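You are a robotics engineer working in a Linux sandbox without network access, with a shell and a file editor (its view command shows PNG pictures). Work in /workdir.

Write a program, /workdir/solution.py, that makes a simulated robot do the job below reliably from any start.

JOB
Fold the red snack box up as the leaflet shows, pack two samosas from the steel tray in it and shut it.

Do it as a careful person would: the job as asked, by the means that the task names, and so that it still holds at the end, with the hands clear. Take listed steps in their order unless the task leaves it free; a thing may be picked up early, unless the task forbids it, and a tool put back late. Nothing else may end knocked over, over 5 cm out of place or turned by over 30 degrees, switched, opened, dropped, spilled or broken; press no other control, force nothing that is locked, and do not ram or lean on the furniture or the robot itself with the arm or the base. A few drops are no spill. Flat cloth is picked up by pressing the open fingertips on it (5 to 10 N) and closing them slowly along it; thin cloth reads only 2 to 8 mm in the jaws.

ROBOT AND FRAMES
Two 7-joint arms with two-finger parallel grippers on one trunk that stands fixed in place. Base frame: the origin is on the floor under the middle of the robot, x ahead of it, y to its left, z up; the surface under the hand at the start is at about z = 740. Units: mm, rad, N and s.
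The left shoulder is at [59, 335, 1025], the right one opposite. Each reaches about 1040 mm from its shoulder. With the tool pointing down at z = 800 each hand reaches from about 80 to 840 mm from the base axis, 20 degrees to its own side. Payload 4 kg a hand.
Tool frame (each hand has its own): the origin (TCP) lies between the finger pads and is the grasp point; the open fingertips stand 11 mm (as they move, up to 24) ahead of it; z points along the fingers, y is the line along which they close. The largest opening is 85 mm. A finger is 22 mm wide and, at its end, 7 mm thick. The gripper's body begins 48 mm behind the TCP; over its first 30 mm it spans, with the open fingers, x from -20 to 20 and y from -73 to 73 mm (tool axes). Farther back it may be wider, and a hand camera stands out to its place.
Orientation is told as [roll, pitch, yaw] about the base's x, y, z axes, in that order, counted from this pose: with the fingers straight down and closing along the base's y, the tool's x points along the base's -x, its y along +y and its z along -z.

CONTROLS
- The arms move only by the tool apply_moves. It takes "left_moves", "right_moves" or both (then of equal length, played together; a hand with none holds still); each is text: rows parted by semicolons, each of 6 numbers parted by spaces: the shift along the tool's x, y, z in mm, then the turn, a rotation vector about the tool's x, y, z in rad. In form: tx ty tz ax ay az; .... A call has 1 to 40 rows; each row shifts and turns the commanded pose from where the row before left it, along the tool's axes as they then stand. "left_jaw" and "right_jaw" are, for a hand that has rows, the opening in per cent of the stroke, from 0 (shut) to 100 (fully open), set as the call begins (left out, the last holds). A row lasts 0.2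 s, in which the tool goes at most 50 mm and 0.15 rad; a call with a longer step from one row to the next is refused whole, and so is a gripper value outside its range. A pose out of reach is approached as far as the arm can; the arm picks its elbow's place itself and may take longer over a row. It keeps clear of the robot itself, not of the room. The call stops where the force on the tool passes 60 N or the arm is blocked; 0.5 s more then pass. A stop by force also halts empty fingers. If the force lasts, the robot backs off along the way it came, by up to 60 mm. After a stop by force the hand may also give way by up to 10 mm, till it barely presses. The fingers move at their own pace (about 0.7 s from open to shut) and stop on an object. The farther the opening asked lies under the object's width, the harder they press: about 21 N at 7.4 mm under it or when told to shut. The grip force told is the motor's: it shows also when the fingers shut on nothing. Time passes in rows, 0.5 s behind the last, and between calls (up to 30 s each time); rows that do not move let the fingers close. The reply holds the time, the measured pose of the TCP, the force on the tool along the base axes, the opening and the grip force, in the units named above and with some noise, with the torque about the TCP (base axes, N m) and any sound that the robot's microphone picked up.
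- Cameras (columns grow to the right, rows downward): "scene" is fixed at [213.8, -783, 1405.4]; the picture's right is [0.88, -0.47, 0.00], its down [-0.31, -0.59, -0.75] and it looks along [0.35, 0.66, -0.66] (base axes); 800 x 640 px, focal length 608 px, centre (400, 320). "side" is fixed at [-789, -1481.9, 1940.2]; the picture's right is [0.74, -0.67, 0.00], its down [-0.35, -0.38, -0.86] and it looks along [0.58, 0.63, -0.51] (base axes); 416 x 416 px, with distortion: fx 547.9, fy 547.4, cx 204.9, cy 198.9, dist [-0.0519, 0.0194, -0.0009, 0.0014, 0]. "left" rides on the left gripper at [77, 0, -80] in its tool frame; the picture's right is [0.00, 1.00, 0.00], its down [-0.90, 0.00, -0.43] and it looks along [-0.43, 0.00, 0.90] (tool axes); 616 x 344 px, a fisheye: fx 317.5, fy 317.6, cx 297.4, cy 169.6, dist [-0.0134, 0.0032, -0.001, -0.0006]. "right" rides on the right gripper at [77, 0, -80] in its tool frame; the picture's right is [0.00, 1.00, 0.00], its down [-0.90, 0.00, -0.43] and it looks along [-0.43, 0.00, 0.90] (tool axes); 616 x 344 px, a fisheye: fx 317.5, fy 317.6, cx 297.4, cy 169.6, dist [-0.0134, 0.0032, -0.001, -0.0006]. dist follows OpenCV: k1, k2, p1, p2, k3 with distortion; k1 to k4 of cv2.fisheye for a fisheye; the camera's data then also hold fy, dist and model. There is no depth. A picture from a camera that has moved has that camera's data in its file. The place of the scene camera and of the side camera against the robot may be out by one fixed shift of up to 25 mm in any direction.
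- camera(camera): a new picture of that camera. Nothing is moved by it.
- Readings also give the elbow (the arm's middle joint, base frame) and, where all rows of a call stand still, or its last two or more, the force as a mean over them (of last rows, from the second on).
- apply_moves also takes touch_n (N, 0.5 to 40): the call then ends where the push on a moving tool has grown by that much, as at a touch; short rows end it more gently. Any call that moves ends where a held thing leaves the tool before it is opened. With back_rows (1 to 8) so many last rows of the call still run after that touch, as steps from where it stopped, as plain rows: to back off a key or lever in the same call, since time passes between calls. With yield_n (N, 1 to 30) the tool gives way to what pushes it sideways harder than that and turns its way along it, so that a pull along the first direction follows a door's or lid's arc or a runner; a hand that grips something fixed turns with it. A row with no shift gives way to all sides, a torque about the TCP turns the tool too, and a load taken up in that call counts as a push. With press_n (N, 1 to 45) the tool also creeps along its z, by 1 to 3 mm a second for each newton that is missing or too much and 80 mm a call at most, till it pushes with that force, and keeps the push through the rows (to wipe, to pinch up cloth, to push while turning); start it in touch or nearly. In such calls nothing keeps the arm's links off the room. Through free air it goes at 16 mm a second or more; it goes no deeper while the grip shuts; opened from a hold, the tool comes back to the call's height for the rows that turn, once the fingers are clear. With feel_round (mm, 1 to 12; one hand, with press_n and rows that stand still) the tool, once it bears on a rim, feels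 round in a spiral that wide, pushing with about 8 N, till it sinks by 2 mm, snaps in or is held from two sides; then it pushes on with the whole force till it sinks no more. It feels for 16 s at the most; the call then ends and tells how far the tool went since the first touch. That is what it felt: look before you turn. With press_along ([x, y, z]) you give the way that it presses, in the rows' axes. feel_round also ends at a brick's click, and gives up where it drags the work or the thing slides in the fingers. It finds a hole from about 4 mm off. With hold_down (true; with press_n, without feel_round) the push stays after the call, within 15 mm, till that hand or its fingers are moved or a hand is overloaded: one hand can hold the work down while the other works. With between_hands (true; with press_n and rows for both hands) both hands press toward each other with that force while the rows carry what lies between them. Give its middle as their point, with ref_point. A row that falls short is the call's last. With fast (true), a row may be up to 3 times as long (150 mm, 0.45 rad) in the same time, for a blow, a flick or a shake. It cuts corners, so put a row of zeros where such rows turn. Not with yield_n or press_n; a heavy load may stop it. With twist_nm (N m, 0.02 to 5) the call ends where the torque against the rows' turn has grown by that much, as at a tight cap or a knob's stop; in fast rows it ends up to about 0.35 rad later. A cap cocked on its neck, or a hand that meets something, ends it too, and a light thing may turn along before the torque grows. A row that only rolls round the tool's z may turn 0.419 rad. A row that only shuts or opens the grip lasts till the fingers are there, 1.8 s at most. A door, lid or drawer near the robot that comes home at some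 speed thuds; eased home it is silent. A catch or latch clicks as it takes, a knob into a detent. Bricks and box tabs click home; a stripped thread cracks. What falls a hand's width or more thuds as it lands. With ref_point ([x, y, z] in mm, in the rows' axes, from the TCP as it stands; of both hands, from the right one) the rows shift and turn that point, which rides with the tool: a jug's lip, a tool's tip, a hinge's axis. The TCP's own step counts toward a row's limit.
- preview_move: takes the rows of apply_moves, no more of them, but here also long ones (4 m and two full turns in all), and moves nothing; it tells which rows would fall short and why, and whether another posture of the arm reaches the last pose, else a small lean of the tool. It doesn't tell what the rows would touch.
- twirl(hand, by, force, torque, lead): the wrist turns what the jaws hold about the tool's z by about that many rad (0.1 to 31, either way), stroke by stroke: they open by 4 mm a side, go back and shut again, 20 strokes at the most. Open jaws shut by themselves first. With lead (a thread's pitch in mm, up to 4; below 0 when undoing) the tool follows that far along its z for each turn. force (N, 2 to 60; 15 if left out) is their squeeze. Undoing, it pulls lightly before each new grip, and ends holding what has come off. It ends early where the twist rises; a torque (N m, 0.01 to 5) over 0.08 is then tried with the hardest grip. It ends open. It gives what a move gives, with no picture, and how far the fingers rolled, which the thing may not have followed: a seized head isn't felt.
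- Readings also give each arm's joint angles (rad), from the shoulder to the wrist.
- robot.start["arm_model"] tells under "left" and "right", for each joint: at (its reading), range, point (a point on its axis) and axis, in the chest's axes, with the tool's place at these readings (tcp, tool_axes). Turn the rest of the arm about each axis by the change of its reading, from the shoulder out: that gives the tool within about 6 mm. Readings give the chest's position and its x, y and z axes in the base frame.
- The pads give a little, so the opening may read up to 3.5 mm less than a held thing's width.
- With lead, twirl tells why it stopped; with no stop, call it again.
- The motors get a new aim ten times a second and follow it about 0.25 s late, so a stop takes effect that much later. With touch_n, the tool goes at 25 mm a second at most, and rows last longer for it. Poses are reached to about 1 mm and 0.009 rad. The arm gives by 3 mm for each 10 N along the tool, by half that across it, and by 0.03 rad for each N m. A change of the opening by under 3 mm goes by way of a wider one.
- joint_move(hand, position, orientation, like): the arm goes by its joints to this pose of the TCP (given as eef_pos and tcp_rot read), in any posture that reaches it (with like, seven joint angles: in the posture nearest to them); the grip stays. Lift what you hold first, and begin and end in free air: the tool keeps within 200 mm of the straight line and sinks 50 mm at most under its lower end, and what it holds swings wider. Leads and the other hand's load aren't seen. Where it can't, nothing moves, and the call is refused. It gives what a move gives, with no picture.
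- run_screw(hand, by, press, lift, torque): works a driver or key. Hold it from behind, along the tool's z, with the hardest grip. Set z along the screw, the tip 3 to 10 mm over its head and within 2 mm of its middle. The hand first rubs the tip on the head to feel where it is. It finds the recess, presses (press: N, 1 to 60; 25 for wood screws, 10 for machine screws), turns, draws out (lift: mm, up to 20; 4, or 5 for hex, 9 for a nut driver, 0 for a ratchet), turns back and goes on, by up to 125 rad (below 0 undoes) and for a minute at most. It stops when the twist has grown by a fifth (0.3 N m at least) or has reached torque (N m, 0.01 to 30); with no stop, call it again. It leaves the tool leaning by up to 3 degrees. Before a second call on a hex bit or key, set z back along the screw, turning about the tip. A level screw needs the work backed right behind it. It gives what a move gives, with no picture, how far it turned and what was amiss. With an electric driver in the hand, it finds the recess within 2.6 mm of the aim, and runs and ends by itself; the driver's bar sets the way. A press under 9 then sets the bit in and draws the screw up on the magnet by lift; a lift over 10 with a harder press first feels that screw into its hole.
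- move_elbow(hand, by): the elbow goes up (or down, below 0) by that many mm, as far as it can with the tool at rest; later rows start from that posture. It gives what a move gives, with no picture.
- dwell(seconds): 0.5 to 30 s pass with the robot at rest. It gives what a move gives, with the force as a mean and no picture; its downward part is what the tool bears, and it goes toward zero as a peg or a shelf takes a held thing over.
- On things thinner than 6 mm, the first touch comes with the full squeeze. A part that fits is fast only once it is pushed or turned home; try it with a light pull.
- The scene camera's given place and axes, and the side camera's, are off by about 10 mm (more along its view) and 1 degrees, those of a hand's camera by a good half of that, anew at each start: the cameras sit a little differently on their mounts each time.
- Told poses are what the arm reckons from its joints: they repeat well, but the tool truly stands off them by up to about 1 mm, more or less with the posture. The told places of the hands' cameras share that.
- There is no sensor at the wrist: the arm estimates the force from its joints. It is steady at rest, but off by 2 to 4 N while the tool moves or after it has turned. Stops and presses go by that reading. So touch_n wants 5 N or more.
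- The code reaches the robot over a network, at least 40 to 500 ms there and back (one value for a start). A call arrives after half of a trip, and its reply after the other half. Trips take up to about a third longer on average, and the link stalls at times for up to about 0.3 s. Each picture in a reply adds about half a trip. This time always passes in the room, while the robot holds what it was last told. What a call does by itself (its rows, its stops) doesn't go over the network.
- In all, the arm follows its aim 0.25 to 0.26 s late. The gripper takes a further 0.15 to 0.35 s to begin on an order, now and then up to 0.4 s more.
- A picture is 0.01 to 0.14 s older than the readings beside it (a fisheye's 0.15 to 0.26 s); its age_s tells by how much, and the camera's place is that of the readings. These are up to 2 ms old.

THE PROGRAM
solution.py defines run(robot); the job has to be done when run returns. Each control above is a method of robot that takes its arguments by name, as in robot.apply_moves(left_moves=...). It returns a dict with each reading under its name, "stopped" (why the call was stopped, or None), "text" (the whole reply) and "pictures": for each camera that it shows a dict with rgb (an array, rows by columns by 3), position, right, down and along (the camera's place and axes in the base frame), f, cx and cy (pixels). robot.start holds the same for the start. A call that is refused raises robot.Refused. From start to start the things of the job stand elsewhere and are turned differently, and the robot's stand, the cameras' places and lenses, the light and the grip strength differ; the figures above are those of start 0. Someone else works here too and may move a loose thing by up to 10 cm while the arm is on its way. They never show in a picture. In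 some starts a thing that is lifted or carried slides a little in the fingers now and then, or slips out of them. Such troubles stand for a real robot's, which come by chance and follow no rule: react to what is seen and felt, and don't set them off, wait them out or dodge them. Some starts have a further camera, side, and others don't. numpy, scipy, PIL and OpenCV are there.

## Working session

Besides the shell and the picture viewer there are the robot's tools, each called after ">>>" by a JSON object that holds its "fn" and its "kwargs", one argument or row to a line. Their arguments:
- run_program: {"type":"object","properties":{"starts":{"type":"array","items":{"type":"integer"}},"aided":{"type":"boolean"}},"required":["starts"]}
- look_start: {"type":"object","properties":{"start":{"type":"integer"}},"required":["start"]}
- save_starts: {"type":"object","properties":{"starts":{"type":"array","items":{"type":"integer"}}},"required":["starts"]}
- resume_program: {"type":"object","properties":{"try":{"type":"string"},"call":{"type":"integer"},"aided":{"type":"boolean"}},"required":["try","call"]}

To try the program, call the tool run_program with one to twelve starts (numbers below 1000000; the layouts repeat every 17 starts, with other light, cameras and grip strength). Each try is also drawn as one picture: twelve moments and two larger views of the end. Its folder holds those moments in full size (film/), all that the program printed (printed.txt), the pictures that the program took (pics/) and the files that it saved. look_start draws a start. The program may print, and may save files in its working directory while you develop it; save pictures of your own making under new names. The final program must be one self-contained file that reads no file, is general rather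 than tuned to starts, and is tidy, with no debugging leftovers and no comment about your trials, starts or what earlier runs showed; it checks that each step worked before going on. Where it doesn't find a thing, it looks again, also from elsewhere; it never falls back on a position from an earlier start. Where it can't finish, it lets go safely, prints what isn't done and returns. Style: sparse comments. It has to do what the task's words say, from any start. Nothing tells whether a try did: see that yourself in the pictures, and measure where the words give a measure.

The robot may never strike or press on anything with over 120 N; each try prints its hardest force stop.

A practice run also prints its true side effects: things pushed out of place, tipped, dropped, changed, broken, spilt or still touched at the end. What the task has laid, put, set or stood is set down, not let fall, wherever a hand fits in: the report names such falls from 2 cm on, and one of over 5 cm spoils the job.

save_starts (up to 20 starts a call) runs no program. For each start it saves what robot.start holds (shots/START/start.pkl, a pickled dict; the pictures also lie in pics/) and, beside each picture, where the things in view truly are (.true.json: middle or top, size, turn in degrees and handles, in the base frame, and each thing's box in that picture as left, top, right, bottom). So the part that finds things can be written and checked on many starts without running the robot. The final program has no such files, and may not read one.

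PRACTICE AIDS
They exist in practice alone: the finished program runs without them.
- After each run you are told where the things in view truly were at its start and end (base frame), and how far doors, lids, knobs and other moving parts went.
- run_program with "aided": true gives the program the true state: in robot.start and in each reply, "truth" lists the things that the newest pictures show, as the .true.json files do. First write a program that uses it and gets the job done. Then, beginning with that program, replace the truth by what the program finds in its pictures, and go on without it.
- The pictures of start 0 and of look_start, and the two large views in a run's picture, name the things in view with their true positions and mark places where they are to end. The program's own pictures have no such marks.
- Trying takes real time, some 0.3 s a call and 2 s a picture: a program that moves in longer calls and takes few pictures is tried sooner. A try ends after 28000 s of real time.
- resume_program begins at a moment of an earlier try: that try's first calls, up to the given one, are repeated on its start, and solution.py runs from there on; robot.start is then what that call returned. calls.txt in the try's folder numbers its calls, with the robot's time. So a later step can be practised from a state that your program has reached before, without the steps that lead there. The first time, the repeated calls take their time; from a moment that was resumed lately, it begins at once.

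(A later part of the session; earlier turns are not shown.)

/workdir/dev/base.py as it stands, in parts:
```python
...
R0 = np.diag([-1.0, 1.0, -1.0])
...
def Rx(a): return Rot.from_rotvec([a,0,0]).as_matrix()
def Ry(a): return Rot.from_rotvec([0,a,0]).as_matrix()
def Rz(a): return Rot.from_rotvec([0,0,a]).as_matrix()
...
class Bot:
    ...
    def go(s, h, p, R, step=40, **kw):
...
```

>>> {"fn": "run_program", "kwargs": {
  "starts": [12],
  "aided": true
}}

```text
start 12: the program ran to its end; ended at 18 s after 16 calls; force stops 0; side effects: none; picture: runs/002_start12/film.png
truly, at the start (base frame, mm): red snack box middle [404.0, -208.0, 741.0], turned 178.0 degrees; samosa middle [395.0, 133.0, 753.0], turned 48.0 degrees; red snack box inside top [404.0, -209.0, 743.0], turned 178.0 degrees; samosa middle [327.0, 180.0, 753.0], turned -112.0 degrees; steel tray middle [361.0, 155.0, 745.0], turned -124.0 degrees; red snack box back wall middle [401.0, -324.0, 741.0], turned to -0.0 degrees (shut 90.0, open 0.0); red baby t-shirt middle [673.0, 267.0, 760.0], its own corners (two of the hem, then the upper outer ends) [[629.0, 288.0, 741.0], [661.0, 285.0, 742.0], [611.0, 298.0, 743.0], [704.0, 213.0, 741.0]], the middle of its top edge [680.0, 336.0, 742.0], 28% lying open; red snack box left back ear middle [522.0, -327.0, 741.0], turned to 0.0 degrees (shut 90.0, open 0.0); red snack box left side middle [525.0, -211.0, 741.0], turned to 0.0 degrees (shut 90.0, open 0.0); red snack box inner wall middle [409.0, -36.0, 741.0], turned to 0.0 degrees (shut 90.0, open 0.0); red snack box left front ear middle [528.0, -94.0, 741.0], turned to -0.0 degrees (shut 90.0, open 0.0); red snack box lid middle [398.0, -435.0, 741.0], turned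 to 0.0 degrees (shut 90.0, open 0.0); red snack box wall top middle [408.0, -64.0, 741.0], turned to -0.0 degrees (shut 90.0, open 0.0); red snack box left lid wing middle [509.0, -441.0, 741.0], turned to 0.0 degrees (shut 90.0, open 0.0); red snack box right back ear middle [280.0, -320.0, 741.0], turned to 0.0 degrees (shut 90.0, open 0.0); leaflet middle [694.0, -152.0, 873.0], turned -90.0 degrees
truly, at the end (base frame, mm): red snack box middle [404.0, -208.0, 741.0], turned 178.0 degrees; samosa middle [395.0, 133.0, 753.0], turned 48.0 degrees; red snack box inside top [404.0, -209.0, 743.0], turned 178.0 degrees; samosa middle [327.0, 180.0, 753.0], turned -112.0 degrees; red snack box front wall middle [407.0, -91.0, 741.0], turned to -0.0 degrees (shut 90.0, open 0.0); red snack box right side middle [283.0, -204.0, 741.0], turned to 0.0 degrees (shut 90.0, open 0.0); red snack box back wall middle [401.0, -324.0, 741.0], turned to -0.0 degrees (shut 90.0, open 0.0); red snack box left side middle [525.0, -211.0, 741.0], turned to 0.0 degrees (shut 90.0, open 0.0); red snack box wall top middle [408.0, -64.0, 741.0], turned to -0.0 degrees (shut 90.0, open 0.0); steel tray middle [361.0, 155.0, 745.0], turned -124.0 degrees; red snack box right front ear middle [286.0, -87.0, 741.0], turned to -0.0 degrees (shut 90.0, open 0.0); red baby t-shirt middle [673.0, 267.0, 760.0], its own corners (two of the hem, then the upper outer ends) [[629.0, 288.0, 741.0], [661.0, 285.0, 742.0], [611.0, 298.0, 743.0], [704.0, 213.0, 741.0]], the middle of its top edge [680.0, 336.0, 742.0], 28% lying open; red snack box inner wall middle [409.0, -36.0, 741.0], turned to 0.0 degrees (shut 90.0, open 0.0); red snack box left front ear middle [528.0, -94.0, 741.0], turned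 to -0.0 degrees (shut 90.0, open 0.0); red snack box right back ear middle [280.0, -320.0, 741.0], turned to 0.0 degrees (shut 90.0, open 0.0); red snack box left back ear middle [522.0, -327.0, 741.0], turned to 0.0 degrees (shut 90.0, open 0.0)
truly, parts that move: red snack box back wall turns from 90 (shut) to 0 (open) degrees: -0 at the start, -0 to -0 on the way, -0 at the end; red snack box left back ear turns from 90 (shut) to 0 (open) degrees: 0 at the start, 0 to 0 on the way, 0 at the end; red snack box left side turns from 90 (shut) to 0 (open) degrees: 0 at the start, 0 to 0 on the way, 0 at the end; red snack box inner wall turns from 90 (shut) to 0 (open) degrees: 0 at the start, 0 to 0 on the way, 0 at the end; red snack box left front ear turns from 90 (shut) to 0 (open) degrees: -0 at the start, -0 to -0 on the way, -0 at the end; red snack box lid turns from 90 (shut) to 0 (open) degrees: 0 at the start, 0 to 0 on the way, 0 at the end; red snack box wall top turns from 90 (shut) to 0 (open) degrees: -0 at the start, -0 to -0 on the way, -0 at the end; red snack box left lid wing turns from 90 (shut) to 0 (open) degrees: 0 at the start, 0 to 0 on the way, 0 at the end
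.0, 741.0], 'moves': 'turns', 'axis': [1.0, -0.03, 0.0], 'pivot': [406.0, -116.0, 741.0], 'now': -0.0, 'shut_open': [90.0, 0.0]}, {'name': 'red snack box right side', 'centre': [283.0, -204.0, 741.0], 'moves': 'turns', 'axis': [0.03, 1.0, 0.0], 'pivot': [307.0, -205.0, 741.0], 'now': 0.0, 'shut_open': [90.0, 0.0]}, {'name': 'red snack box back wall', 'centre': [401.0, -324.0, 741.0], 'moves': 'turns', 'axis': [-1.0, 0.03, 0.0], 'pivot': [401.0, -299.0, 741.0], 'now': -0.0, 'shut_open': [90.0, 0.0]}, {'name': 'red snack box left side', 'centre': [525.0, -211.0, 741.0], 'moves': 'turns', 'axis': [-0.03, -1.0, 0.0], 'pivot': [500.0, -210.0, 741.0], 'now': 0.0, 'shut_open': [90.0, 0.0]}, {'name': 'red snack box wall top', 'centre': [408.0, -64.0, 741.0], 'moves': 'turns', 'axis': [1.0, -0.03, 0.0], 'pivot': [408.0, -67.0, 741.0], 'now': -0.0, 'shut_open': [90.0, 0.0]}, {'name': 'steel tray', 'centre': [361.0, 155.0, 745.0], 'size': [120.0, 210.0, 10.0], 'yaw': -124.0, 'tilt': 0, 'foot_top_z': [740.0, 750.0]}, {'name': 'red snack box right front ear', 'centre': [286.0, -87.0, 741.0], 'handles': [[291.0, -64.0, 741.0]], 'moves': 'turns', 'axis': [1.0, -0.03, 0.0], 'pivot': [285.0, -116.0, 741.0], 'now': -0.0, 'shut_open': [90.0, 0.0]}, {'name': 'red baby t-shirt', 'centre': [673.0, 267.0, 760.0], 'corners': [[585.0, 220.0, 742.0], [697.0, 157.0, 762.0], [713.0, 376.0, 751.0], [656.0, 388.0, 761.0]], 'top_z': 795.0, 'own_corners': [[629.0, 288.0, 741.0], [661.0, 285.0, 742.0], [611.0, 298.0, 743.0], [704.0, 213.0, 741.0]], 'lies_open': 0.28, 'neck': [680.0, 336.0, 742.0]}, {'name': 'red snack box inner wall', 'centre': [409.0, -36.0, 741.0], 'handles': [[409.0, -20.0, 741.0]], 'moves': 'turns', 'axis': [1.0, -0.03, 0.0], 'pivot': [408.0, -60.0, 741.0], 'now': 0.0, 'shut_open':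 [90.0, 0.0]}, {'name': 'red snack box left front ear', 'centre': [528.0, -94.0, 741.0], 'handles': [[519.0, -71.0, 741.0]], 'moves': 'turns', 'axis': [1.0, -0.03, 0.0], 'pivot': [528.0, -123.0, 741.0], 'now': -0.0, 'shut_open': [90.0, 0.0]}, {'name': 'red snack box right back ear', 'centre': [280.0, -320.0, 741.0], 'handles': [[283.0, -341.0, 741.0]], 'moves': 'turns', 'axis': [-1.0, 0.03, 0.0], 'pivot': [280.0, -293.0, 741.0], 'now': 0.0, 'shut_open': [90.0, 0.0]}, {'name': 'red snack box left back ear', 'centre': [522.0, -327.0, 741.0], 'handles': [[511.0, -347.0, 741.0]], 'moves': 'turns', 'axis': [-1.0, 0.03, 0.0], 'pivot': [523.0, -299.0, 741.0], 'now': 0.0, 'shut_open': [90.0, 0.0]}]
```

```bash
cd /workdir/runs/002_start12; ls -R . | head -80; head -c 100 printed.txt; grep -v "^{'name" printed.txt | head -50 | cut -c1-600; cat calls.txt | cut -c1-200
```

```text
.:
calls.txt
film
film.png
pics
printed.txt
solution.py

./film:
00_0s.png
01_0s.png
02_6s.png
03_6s.png
04_6s.png
05_11s.png
06_11s.png
07_18s.png
08_18s.png
09_18s.png
10_18s.png
11_18s.png

./pics:
000_left.json
000_left.png
000_right.json
000_right.png
000_scene.json
000_scene.png
000_side.json
000_side.png
002_right.json
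002_right.png
004_right.json
004_right.png
007_right.json
007_right.png
009_right.json
009_right.png
012_right.json
012_right.png
014_right.json
014_right.png
016_right.json
016_right.png
019_right.json
019_right.png
/workdir/runs/002_start12 True
{'name': 'red snack box', 'centre': [404.0, -208.0, 741.0], 'size': [/workdir/runs/002_start12 True
t: 1.7
left_eef_pos: [528.2, 127.7, 987.8]
left_tcp_rot: [0.0, 0.0, 0.002]
left_contact_force: [-0.2, -0.4, 0.0]
left_moment: [-0.1, -0.15, -0.1]
left_opening: 85.0
left_grasp_force: 0.0
left_joint angles: [0.073, 0.593, -0.585, 1.332, 0.325, 1.312, 2.478]
left_elbow: [292.1, 320.0, 1376.0]
right_eef_pos: [519.6, -151.6, 959.3]
right_tcp_rot: [-0.007, -0.436, 0.005]
right_contact_force: [0.9, -0.3, -2.4]
right_moment: [0.15, -0.17, 0.18]
right_opening: 85.0
right_grasp_force: 0.1
right_joint angles: [-0.309, 0.585, -1.196, 1.888, 1.098, 0.967, 1.765]
right_elbow: [274.0, -408.0, 1378.9]
right joints allow a turn about the tool's z of: [6.283, -1.396]
chest position: [0.1, -0.1, 1024.7]
chest axes: [[1.0, 0.0, 0.0], [0.0, 1.0, 0.0], [0.0, 0.0, 1.0]] ['stopped', 'text', 't', 'left_eef_pos', 'left_tcp_rot', 'left_contact_force', 'left_moment', 'left_opening', 'left_grasp_force', 'left_joint angles', 'left_elbow', 'right_eef_pos', 'right_tcp_rot', 'right_contact_force', 'right_moment', 'right_opening', 'right_grasp_force', 'right_joint angles', 'right_elbow', "right joints allow a turn about the tool's z of", 'chest position', 'chest axes', 'truth', 'pictures'] []
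taken ['stopped', 'text', 'taken', 'truth', 'pictures']
[{'name': 'red snack box', 'centre': [404.0, -208.0, 741.0], 'size': [193.0, 183.0, 3.0], 'yaw': 178.0, 'tilt': 0, 'foot_top_z': [740.0, 743.0]}, {'name': 'samosa', 'centre': [395.0, 133.0, 753.0], 'size': [64.0, 56.0, 19.0], 'yaw': 48.0, 'tilt': 0, 'foot_top_z': [744.0, 763.0]}, {'name': 'red snack box inside', 'top': [404.0, -209.0, 743.0], 'size': [166.0, 146.0], 'yaw': 178.0}, {'name': 'samosa', 'centre': [327.0, 180.0, 753.0], 'size': [64.0, 56.0, 19.0], 'yaw': -112.0, 'tilt': 0, 'foot_top_z': [744.0, 763.0]}, {'name': 'red snack box front wall', 'centre': [407.0, -91.0, 741.0], 'moves': 
1 1.7 s apply_moves
2 2.0 s camera
3 3.7 s apply_moves
4 4.0 s camera
5 5.8 s apply_moves
6 6.0 s camera
7 7.8 s apply_moves
8 8.1 s camera
9 10.8 s apply_moves
10 11.1 s camera
11 12.8 s apply_moves
12 13.1 s camera
13 15.0 s apply_moves
14 15.3 s camera
15 17.6 s apply_moves
16 17.9 s camera
```

```bash
cd /workdir/runs/002_start12/pics; python3 -c "
import cv2,numpy as np
n=['002','004','007','009','012','014','016','019']
ims=[cv2.imread(k+'_right.png') for k in n]
cv2.imwrite('/workdir/pics/leaf.png',np.vstack([np.hstack(ims[i:i+2]) for i in range(0,8,2)]))"
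```

```text
(no output)
```

View /workdir/pics/leaf.png

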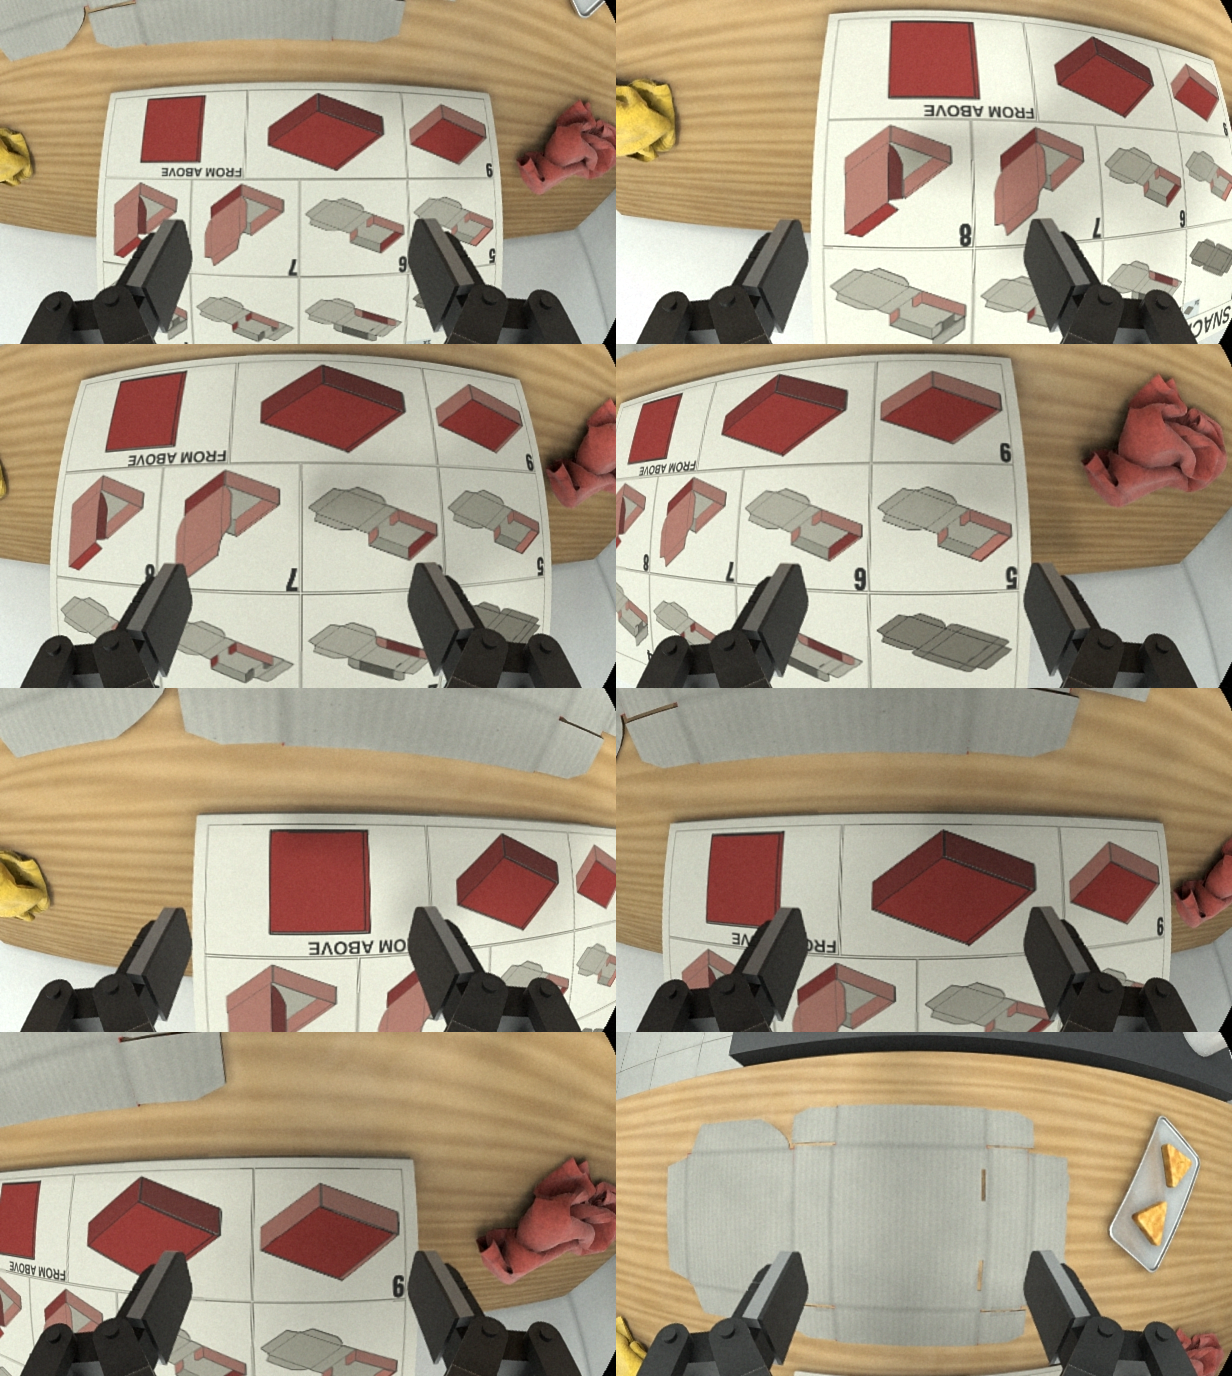

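```bash
cd /workdir && cat > dev/t1.py <<'EOF'
def run(robot):
    b=Bot(robot)
    R=Ry(-32*D)@R0
    n=np.array([-np.sin(60*D),0,np.cos(60*D)]); u=np.array([np.cos(60*D),0,np.sin(60*D)])
    o=np.array([598,-152,742.])
    b.go('right',[500,-152,1000],R)
    for v,ys in ((285,[60]),(235,[150,50,-50,-150]),(145,[-150,-50,50,150]),(65,[150,20,-130])):
        for y in ys:
            cam=o+u*v+np.array([0,y,0])+n*150
            p=cam-R@np.array([77,0,-80.])
            b.go('right',p,R)
            robot.dwell(seconds=0.5)
            robot.camera(camera='right')
EOF
cat dev/base.py dev/t1.py > solution.py
```

```text
(no output)
```

>>> {"fn": "run_program", "kwargs": {
  "starts": [12]
}}

```text
start 12: the program ran to its end; ended at 42 s after 37 calls; force stops 0; side effects: none; picture: runs/003_start12/film.png
truly, at the start (base frame, mm): red snack box middle [404.0, -208.0, 741.0], turned 178.0 degrees; samosa middle [395.0, 133.0, 753.0], turned 48.0 degrees; red snack box inside top [404.0, -209.0, 743.0], turned 178.0 degrees; samosa middle [327.0, 180.0, 753.0], turned -112.0 degrees; steel tray middle [361.0, 155.0, 745.0], turned -124.0 degrees; red snack box back wall middle [401.0, -324.0, 741.0], turned to -0.0 degrees (shut 90.0, open 0.0); red baby t-shirt middle [673.0, 267.0, 760.0], its own corners (two of the hem, then the upper outer ends) [[629.0, 288.0, 741.0], [661.0, 285.0, 742.0], [611.0, 298.0, 743.0], [704.0, 213.0, 741.0]], the middle of its top edge [680.0, 336.0, 742.0], 28% lying open; red snack box left back ear middle [522.0, -327.0, 741.0], turned to 0.0 degrees (shut 90.0, open 0.0); red snack box left side middle [525.0, -211.0, 741.0], turned to 0.0 degrees (shut 90.0, open 0.0); red snack box inner wall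 middle [409.0, -36.0, 741.0], turned to 0.0 degrees (shut 90.0, open 0.0); red snack box left front ear middle [528.0, -94.0, 741.0], turned to -0.0 degrees (shut 90.0, open 0.0); red snack box lid middle [398.0, -435.0, 741.0], turned to 0.0 degrees (shut 90.0, open 0.0); red snack box wall top middle [408.0, -64.0, 741.0], turned to -0.0 degrees (shut 90.0, open 0.0); red snack box left lid wing middle [509.0, -441.0, 741.0], turned to 0.0 degrees (shut 90.0, open 0.0); red snack box right back ear middle [280.0, -320.0, 741.0], turned to 0.0 degrees (shut 90.0, open 0.0); leaflet middle [694.0, -152.0, 873.0], turned -90.0 degrees
truly, at the end (base frame, mm): red snack box middle [404.0, -208.0, 741.0], turned 178.0 degrees; samosa middle [395.0, 133.0, 753.0], turned 48.0 degrees; red snack box inside top [404.0, -209.0, 743.0], turned 178.0 degrees; samosa middle [327.0, 180.0, 753.0], turned -112.0 degrees; red snack box left back ear middle [522.0, -327.0, 741.0], turned to 0.0 degrees (shut 90.0, open 0.0); red snack box left side middle [525.0, -211.0, 741.0], turned to 0.0 degrees (shut 90.0, open 0.0); leaflet middle [694.0, -152.0, 873.0], turned -90.0 degrees; red snack box left lid wing middle [509.0, -441.0, 741.0], turned to 0.0 degrees (shut 90.0, open 0.0); red snack box left front ear middle [528.0, -94.0, 741.0], turned to -0.0 degrees (shut 90.0, open 0.0); red snack box back wall middle [401.0, -324.0, 741.0], turned to -0.0 degrees (shut 90.0, open 0.0); red snack box lid middle [398.0, -435.0, 741.0], turned to 0.0 degrees (shut 90.0, open 0.0); red snack box front wall middle [407.0, -91.0, 741.0], turned to -0.0 degrees (shut 90.0, open 0.0); steel tray middle [361.0, 155.0, 745.0], turned -124.0 degrees; red baby t-shirt middle [673.0,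 267.0, 760.0], its own corners (two of the hem, then the upper outer ends) [[629.0, 288.0, 741.0], [661.0, 285.0, 742.0], [611.0, 298.0, 743.0], [704.0, 213.0, 741.0]], the middle of its top edge [680.0, 336.0, 742.0], 28% lying open; red snack box wall top middle [408.0, -64.0, 741.0], turned to -0.0 degrees (shut 90.0, open 0.0); red snack box inner wall middle [409.0, -36.0, 741.0], turned to 0.0 degrees (shut 90.0, open 0.0)
truly, parts that move: red snack box back wall turns from 90 (shut) to 0 (open) degrees: -0 at the start, -0 to -0 on the way, -0 at the end; red snack box left back ear turns from 90 (shut) to 0 (open) degrees: 0 at the start, 0 to 0 on the way, 0 at the end; red snack box left side turns from 90 (shut) to 0 (open) degrees: 0 at the start, 0 to 0 on the way, 0 at the end; red snack box inner wall turns from 90 (shut) to 0 (open) degrees: 0 at the start, 0 to 0 on the way, 0 at the end; red snack box left front ear turns from 90 (shut) to 0 (open) degrees: -0 at the start, -0 to -0 on the way, -0 at the end; red snack box lid turns from 90 (shut) to 0 (open) degrees: 0 at the start, 0 to 0 on the way, 0 at the end; red snack box wall top turns from 90 (shut) to 0 (open) degrees: -0 at the start, -0 to -0 on the way, -0 at the end; red snack box left lid wing turns from 90 (shut) to 0 (open) degrees: 0 at the start, 0 to 0 on the way, 0 at the end
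```

```bash
cd /workdir/runs/003_start12/pics; python3 -c "
import cv2,numpy as np,glob
n=sorted(glob.glob('*_right.png'))[1:]
ims=[cv2.resize(cv2.rotate(cv2.imread(k),cv2.ROTATE_180)[50:290,170:470],None,fx=1.7,fy=1.7,interpolation=cv2.INTER_CUBIC) for k in n]
o=[0,1,2,3,4,8,7,6,5,9,10,11]
ims=[ims[i] for i in o]
cv2.imwrite('/workdir/pics/leaf.png',np.vstack([np.hstack(ims[i:i+3]) for i in range(0,12,3)]))"
```

```text
(no output)
```

View /workdir/pics/leaf.png

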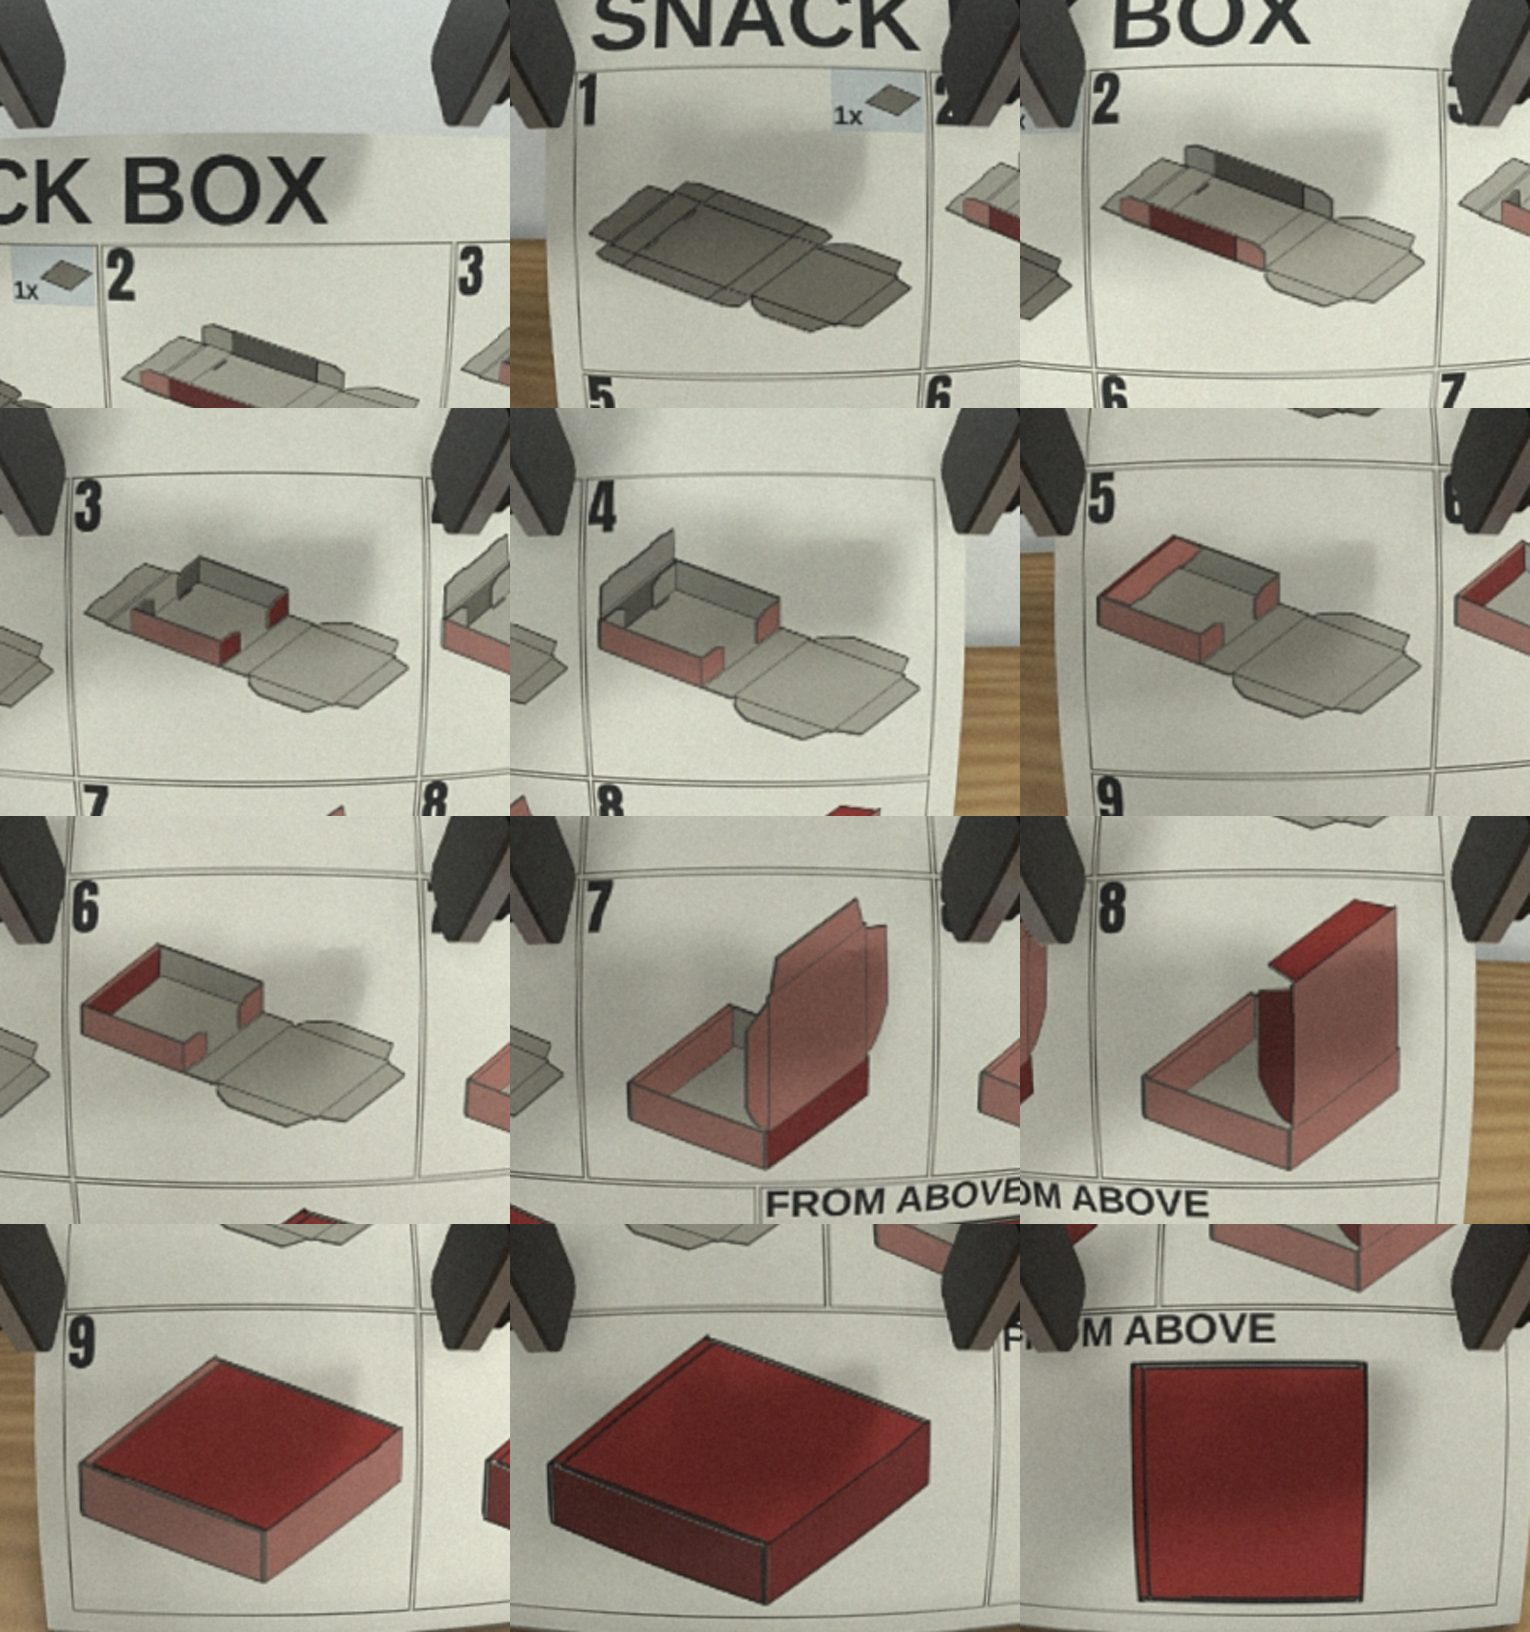

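```bash
cd /workdir; cat > dev/geo0.py <<'EOF'
import json,numpy as np,collections
from scipy.optimize import least_squares
data=[]
for i in range(17):
    T={}
    for c in ['scene','left','right','side']:
        for t in json.load(open(f'shots/{i}/pics/000_{c}.true.json'))['things']:
            if 'snack' in t['name']: T[t['name'][14:]]=t
    data.append(T)
keys=sorted({(n,k) for T in data for n,t in T.items() for k in ('centre','pivot','handles','top') if k in t and n})
def res(x):
    P=x[:51].reshape(17,3); G=dict(zip(keys,x[51:].reshape(-1,2))); r=[]
    for T,(a,b,th) in zip(data,P):
        R=np.array([[np.cos(th),-np.sin(th)],[np.sin(th),np.cos(th)]])
        r+=list(np.array(T['']['centre'][:2])-[a,b]); r.append((np.degrees(th)-((T['']['yaw'])%360-180))*1.0)
        for (n,k) in keys:
            if n in T and k in T[n]:
                r+=list(R@G[(n,k)]+[a,b]-np.array(T[n][k]).ravel()[:2])
    return np.array(r)
x0=np.r_[np.array([[*T['']['centre'][:2],np.radians(T['']['yaw']%360-180)] for T in data]).ravel(),np.zeros(2*len(keys))]
s=least_squares(res,x0)
for k,g in zip(keys,s.x[51:].reshape(-1,2)): print(k,g.round(1),sum(k[0] in T for T in data))
print(np.std(s.fun)); P=s.x[:51].reshape(17,3); P[:,2]*=180/np.pi; print(P.round(1)); np.save('dev/poses.npy',P)
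EOF
python3 dev/geo0.py
cat > dev/t1.py <<'EOF'
def run(robot):
    b=Bot(robot)
    R=Ry(20*D)@R0
    b.go('left',[450,300,1050],R0)
    for (x,y,z) in [(400,-60,950),(400,-200,950),(400,-340,950),(400,-480,950),(480,-480,880),(480,-350,880),(480,-80,880),(320,-80,880),(320,-350,880),(320,-500,880),(400,-280,1120)]:
            p=np.array([x+20,y,z])-R@np.array([77,0,-80.])
            b.go('right',p,R)
            robot.dwell(seconds=0.5)
            robot.camera(camera='right')
    # gripper seen by the other hand
    b.go('left',[430,30,950],Rx(-80*D)@Rz(90*D)@R0)
    b.go('right',[430,-170,900],R0)
    for yaw,j in ((0,100),(90,100),(90,50),(90,0),(0,0)):
        b.go('right',[430,-170,900],Rz(yaw*D)@R0,right_jaw=j)
        robot.dwell(seconds=1.5)
        robot.camera(camera='left'); robot.camera(camera='right')
EOF
cat dev/base.py dev/t1.py > solution.py
```

```text
('back wall', 'centre') [ 1.000e-01 -1.164e+02] 17
('back wall', 'pivot') [  0.1 -91.6] 17
('front wall', 'centre') [ -0.2 116.2] 15
('front wall', 'pivot') [-0.1 91.6] 15
('inner wall', 'centre') [ -0.2 171.6] 12
('inner wall', 'handles') [ -0.3 187.6] 12
('inner wall', 'pivot') [-1.000e-01  1.474e+02] 12
('inside', 'top') [-0.2 -1.9] 17
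('left back ear', 'centre') [ 121.1 -115.7] 17
('left back ear', 'handles') [ 111.3 -136.6] 17
('left back ear', 'pivot') [121.9 -88.3] 17
('left front ear', 'centre') [120.9 117.5] 11
('left front ear', 'handles') [110.9 140.1] 11
('left front ear', 'pivot') [121.6  88.1] 11
('left lid wing', 'centre') [ 111.4 -230.6] 13
('left lid wing', 'handles') [ 125.3 -241.7] 13
('left lid wing', 'pivot') [  92.3 -227.5] 13
('left side', 'centre') [121.2   0. ] 17
('left side', 'pivot') [96.5 -0. ] 17
('lid', 'centre') [ 2.000e-01 -2.274e+02] 15
('lid', 'pivot') [   0.  -140.7] 15
('lid flap', 'centre') [ 3.000e-01 -3.341e+02] 1
('lid flap', 'handles') [-1.000e-01 -3.465e+02] 1
('lid flap', 'pivot') [  -0.  -313.3] 1
('right back ear', 'centre') [-120.7 -115.9] 15
('right back ear', 'handles') [-116.8 -136.9] 15
('right back ear', 'pivot') [-121.6  -88.5] 15
('right front ear', 'centre') [-121.2  117.2] 8
('right front ear', 'handles') [-117.1  140. ] 8
('right front ear', 'pivot') [-121.9   88. ] 8
('right lid wing', 'centre') [-110.8 -230.8] 7
('right lid wing', 'handles') [-124.9 -242. ] 7
('right lid wing', 'pivot') [ -91.9 -227.6] 7
('right side', 'centre') [-121.2   -0.2] 13
('right side', 'pivot') [-96.4  -0.2] 13
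('wall top', 'centre') [ -0.3 144. ] 10
('wall top', 'pivot') [ -0.3 140.6] 10
0.2745517885901957
[[ 446.5 -164.9   -8.3]
 [ 423.2 -137.3   34.6]
 [ 411.   -70.    18.3]
 [ 494.6 -103.1  -11.8]
 [ 456.9  -39.   -12.6]
 [ 407.8 -256.3  -14.7]
 [ 481.1 -150.7  -19. ]
 [ 431.7  -73.3  -27.7]
 [ 480.5 -325.   -12.3]
 [ 591.2 -158.1   21.6]
 [ 538.  -153.9  -38.7]
 [ 384.  -157.3   15.5]
 [ 404.  -207.6   -1.6]
 [ 329.4  -43.7    2.1]
 [ 411.4  -45.6    1.8]
 [ 436.1 -215.3  -10.8]
 [ 425.6 -111.6   15.8]]
```

>>> {"fn": "run_program", "kwargs": {
  "starts": [12]
}}

```text
start 12: the program ran to its end; ended at 77 s after 56 calls; force stops 0; side effects: none; picture: runs/004_start12/film.png
truly, at the start (base frame, mm): red snack box middle [404.0, -208.0, 741.0], turned 178.0 degrees; samosa middle [395.0, 133.0, 753.0], turned 48.0 degrees; red snack box inside top [404.0, -209.0, 743.0], turned 178.0 degrees; samosa middle [327.0, 180.0, 753.0], turned -112.0 degrees; steel tray middle [361.0, 155.0, 745.0], turned -124.0 degrees; red snack box back wall middle [401.0, -324.0, 741.0], turned to -0.0 degrees (shut 90.0, open 0.0); red baby t-shirt middle [673.0, 267.0, 760.0], its own corners (two of the hem, then the upper outer ends) [[629.0, 288.0, 741.0], [661.0, 285.0, 742.0], [611.0, 298.0, 743.0], [704.0, 213.0, 741.0]], the middle of its top edge [680.0, 336.0, 742.0], 28% lying open; red snack box left back ear middle [522.0, -327.0, 741.0], turned to 0.0 degrees (shut 90.0, open 0.0); red snack box left side middle [525.0, -211.0, 741.0], turned to 0.0 degrees (shut 90.0, open 0.0); red snack box inner wall middle [409.0, -36.0, 741.0], turned to 0.0 degrees (shut 90.0, open 0.0); red snack box left front ear middle [528.0, -94.0, 741.0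], turned to -0.0 degrees (shut 90.0, open 0.0); red snack box lid middle [398.0, -435.0, 741.0], turned to 0.0 degrees (shut 90.0, open 0.0); red snack box wall top middle [408.0, -64.0, 741.0], turned to -0.0 degrees (shut 90.0, open 0.0); red snack box left lid wing middle [509.0, -441.0, 741.0], turned to 0.0 degrees (shut 90.0, open 0.0); red snack box right back ear middle [280.0, -320.0, 741.0], turned to 0.0 degrees (shut 90.0, open 0.0); leaflet middle [694.0, -152.0, 873.0], turned -90.0 degrees
truly, at the end (base frame, mm): red snack box middle [404.0, -208.0, 741.0], turned 178.0 degrees; samosa middle [395.0, 133.0, 753.0], turned 48.0 degrees; red snack box inside top [404.0, -209.0, 743.0], turned 178.0 degrees; samosa middle [327.0, 180.0, 753.0], turned -112.0 degrees; red snack box front wall middle [407.0, -91.0, 741.0], turned to -0.0 degrees (shut 90.0, open 0.0); red snack box left side middle [525.0, -211.0, 741.0], turned to 0.0 degrees (shut 90.0, open 0.0); red snack box wall top middle [408.0, -64.0, 741.0], turned to -0.0 degrees (shut 90.0, open 0.0); red snack box left front ear middle [528.0, -94.0, 741.0], turned to -0.0 degrees (shut 90.0, open 0.0); red snack box inner wall middle [409.0, -36.0, 741.0], turned to 0.0 degrees (shut 90.0, open 0.0); red snack box right side middle [283.0, -204.0, 741.0], turned to 0.0 degrees (shut 90.0, open 0.0); red snack box back wall middle [401.0, -324.0, 741.0], turned to -0.0 degrees (shut 90.0, open 0.0); red snack box right front ear middle [286.0, -87.0, 741.0], turned to -0.0 degrees (shut 90.0, open 0.0); red snack box left back ear middle [522.0, -327.0, 741.0], turned to 0.0 degrees (shut 90.0, open 0.0); steel tray middle [361.0, 155.0, 745.0], turned -124.0 degrees; red snack box right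 back ear middle [280.0, -320.0, 741.0], turned to 0.0 degrees (shut 90.0, open 0.0); leaflet middle [694.0, -152.0, 873.0], turned -90.0 degrees
truly, parts that move: red snack box back wall turns from 90 (shut) to 0 (open) degrees: -0 at the start, -0 to -0 on the way, -0 at the end; red snack box left back ear turns from 90 (shut) to 0 (open) degrees: 0 at the start, 0 to 0 on the way, 0 at the end; red snack box left side turns from 90 (shut) to 0 (open) degrees: 0 at the start, 0 to 0 on the way, 0 at the end; red snack box inner wall turns from 90 (shut) to 0 (open) degrees: 0 at the start, 0 to 0 on the way, 0 at the end; red snack box left front ear turns from 90 (shut) to 0 (open) degrees: -0 at the start, -0 to -0 on the way, -0 at the end; red snack box lid turns from 90 (shut) to 0 (open) degrees: 0 at the start, 0 to 0 on the way, 0 at the end; red snack box wall top turns from 90 (shut) to 0 (open) degrees: -0 at the start, -0 to -0 on the way, -0 at the end; red snack box left lid wing turns from 90 (shut) to 0 (open) degrees: 0 at the start, 0 to 0 on the way, 0 at the end
```

```bash
cd /workdir; cat > dev/cam.py <<'EOF'
import numpy as np, cv2, json
def load(path):
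    c=json.load(open(path+'.json')); c['rgb']=cv2.imread(path+'.png')[:,:,::-1]
    for k in ('position','right','down','along'): c[k]=np.array(c[k],float)
    return c
def project(c,P):
    Q=(np.asarray(P,float)-c['position'])@np.array([c['right'],c['down'],c['along']]).T
    x,y,z=Q[...,0],Q[...,1],Q[...,2]
    if c.get('model')=='fisheye':
        r=np.hypot(x,y)+1e-9; t=np.arctan2(r,z); k=c['dist']
        s=t*(1+k[0]*t**2+k[1]*t**4+k[2]*t**6+k[3]*t**8)/r
        a,b=x*s,y*s
    else:
        a,b=x/z,y/z
        if 'dist' in c:
            k=c['dist']; r2=a*a+b*b; s=1+k[0]*r2+k[1]*r2**2+k[4]*r2**3
            a,b=a*s+2*k[2]*a*b+k[3]*(r2+2*a*a), b*s+k[2]*(r2+2*b*b)+2*k[3]*a*b
    return np.stack([c['cx']+c['f']*a,c['cy']+c.get('fy',c['f'])*b],-1)
def ortho(c,pose,ur,vr,s=2,z=742.5):
    u,v=np.meshgrid(np.arange(ur[0],ur[1],1/s),np.arange(vr[1],vr[0],-1/s))
    th=np.radians(pose[2])
    P=np.stack([pose[0]+u*np.cos(th)-v*np.sin(th),pose[1]+u*np.sin(th)+v*np.cos(th),0*u+z],-1)
    m=project(c,P).astype(np.float32)
    return cv2.remap(np.ascontiguousarray(c['rgb'][:,:,::-1]),m[...,0],m[...,1],cv2.INTER_CUBIC)
EOF
python3 -c "
import sys,glob; sys.path.insert(0,'dev')
from cam import *
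n=sorted(glob.glob('runs/004_start12/pics/*_right.png'))[1:]
print(n)
pose=[404,-207.6,-1.6]
cs=[load(k[:-4]) for k in n[:11]]
a=ortho(cs[0],pose,(-160,160),(60,210),3); b=ortho(cs[2],pose,(-160,160),(-200,-60),3); c=ortho(cs[3],pose,(-160,160),(-370,-200),3)
cv2.imwrite('pics/o.png',np.vstack([a,b,c]))
n=sorted(glob.glob('runs/004_start12/pics/*_left.png'))[1:]
ims=[cv2.imread(k) for k in n]+[cv2.imread(sorted(glob.glob('runs/004_start12/pics/*_right.png'))[-1])]
cv2.imwrite('pics/g.png',np.vstack([np.hstack(ims[i:i+2]) for i in range(0,6,2)]))
"
```

```text
['runs/004_start12/pics/005_right.png', 'runs/004_start12/pics/008_right.png', 'runs/004_start12/pics/012_right.png', 'runs/004_start12/pics/015_right.png', 'runs/004_start12/pics/019_right.png', 'runs/004_start12/pics/023_right.png', 'runs/004_start12/pics/026_right.png', 'runs/004_start12/pics/030_right.png', 'runs/004_start12/pics/034_right.png', 'runs/004_start12/pics/037_right.png', 'runs/004_start12/pics/041_right.png', 'runs/004_start12/pics/049_right.png', 'runs/004_start12/pics/054_right.png', 'runs/004_start12/pics/059_right.png', 'runs/004_start12/pics/063_right.png', 'runs/004_start12/pics/069_right.png']
```

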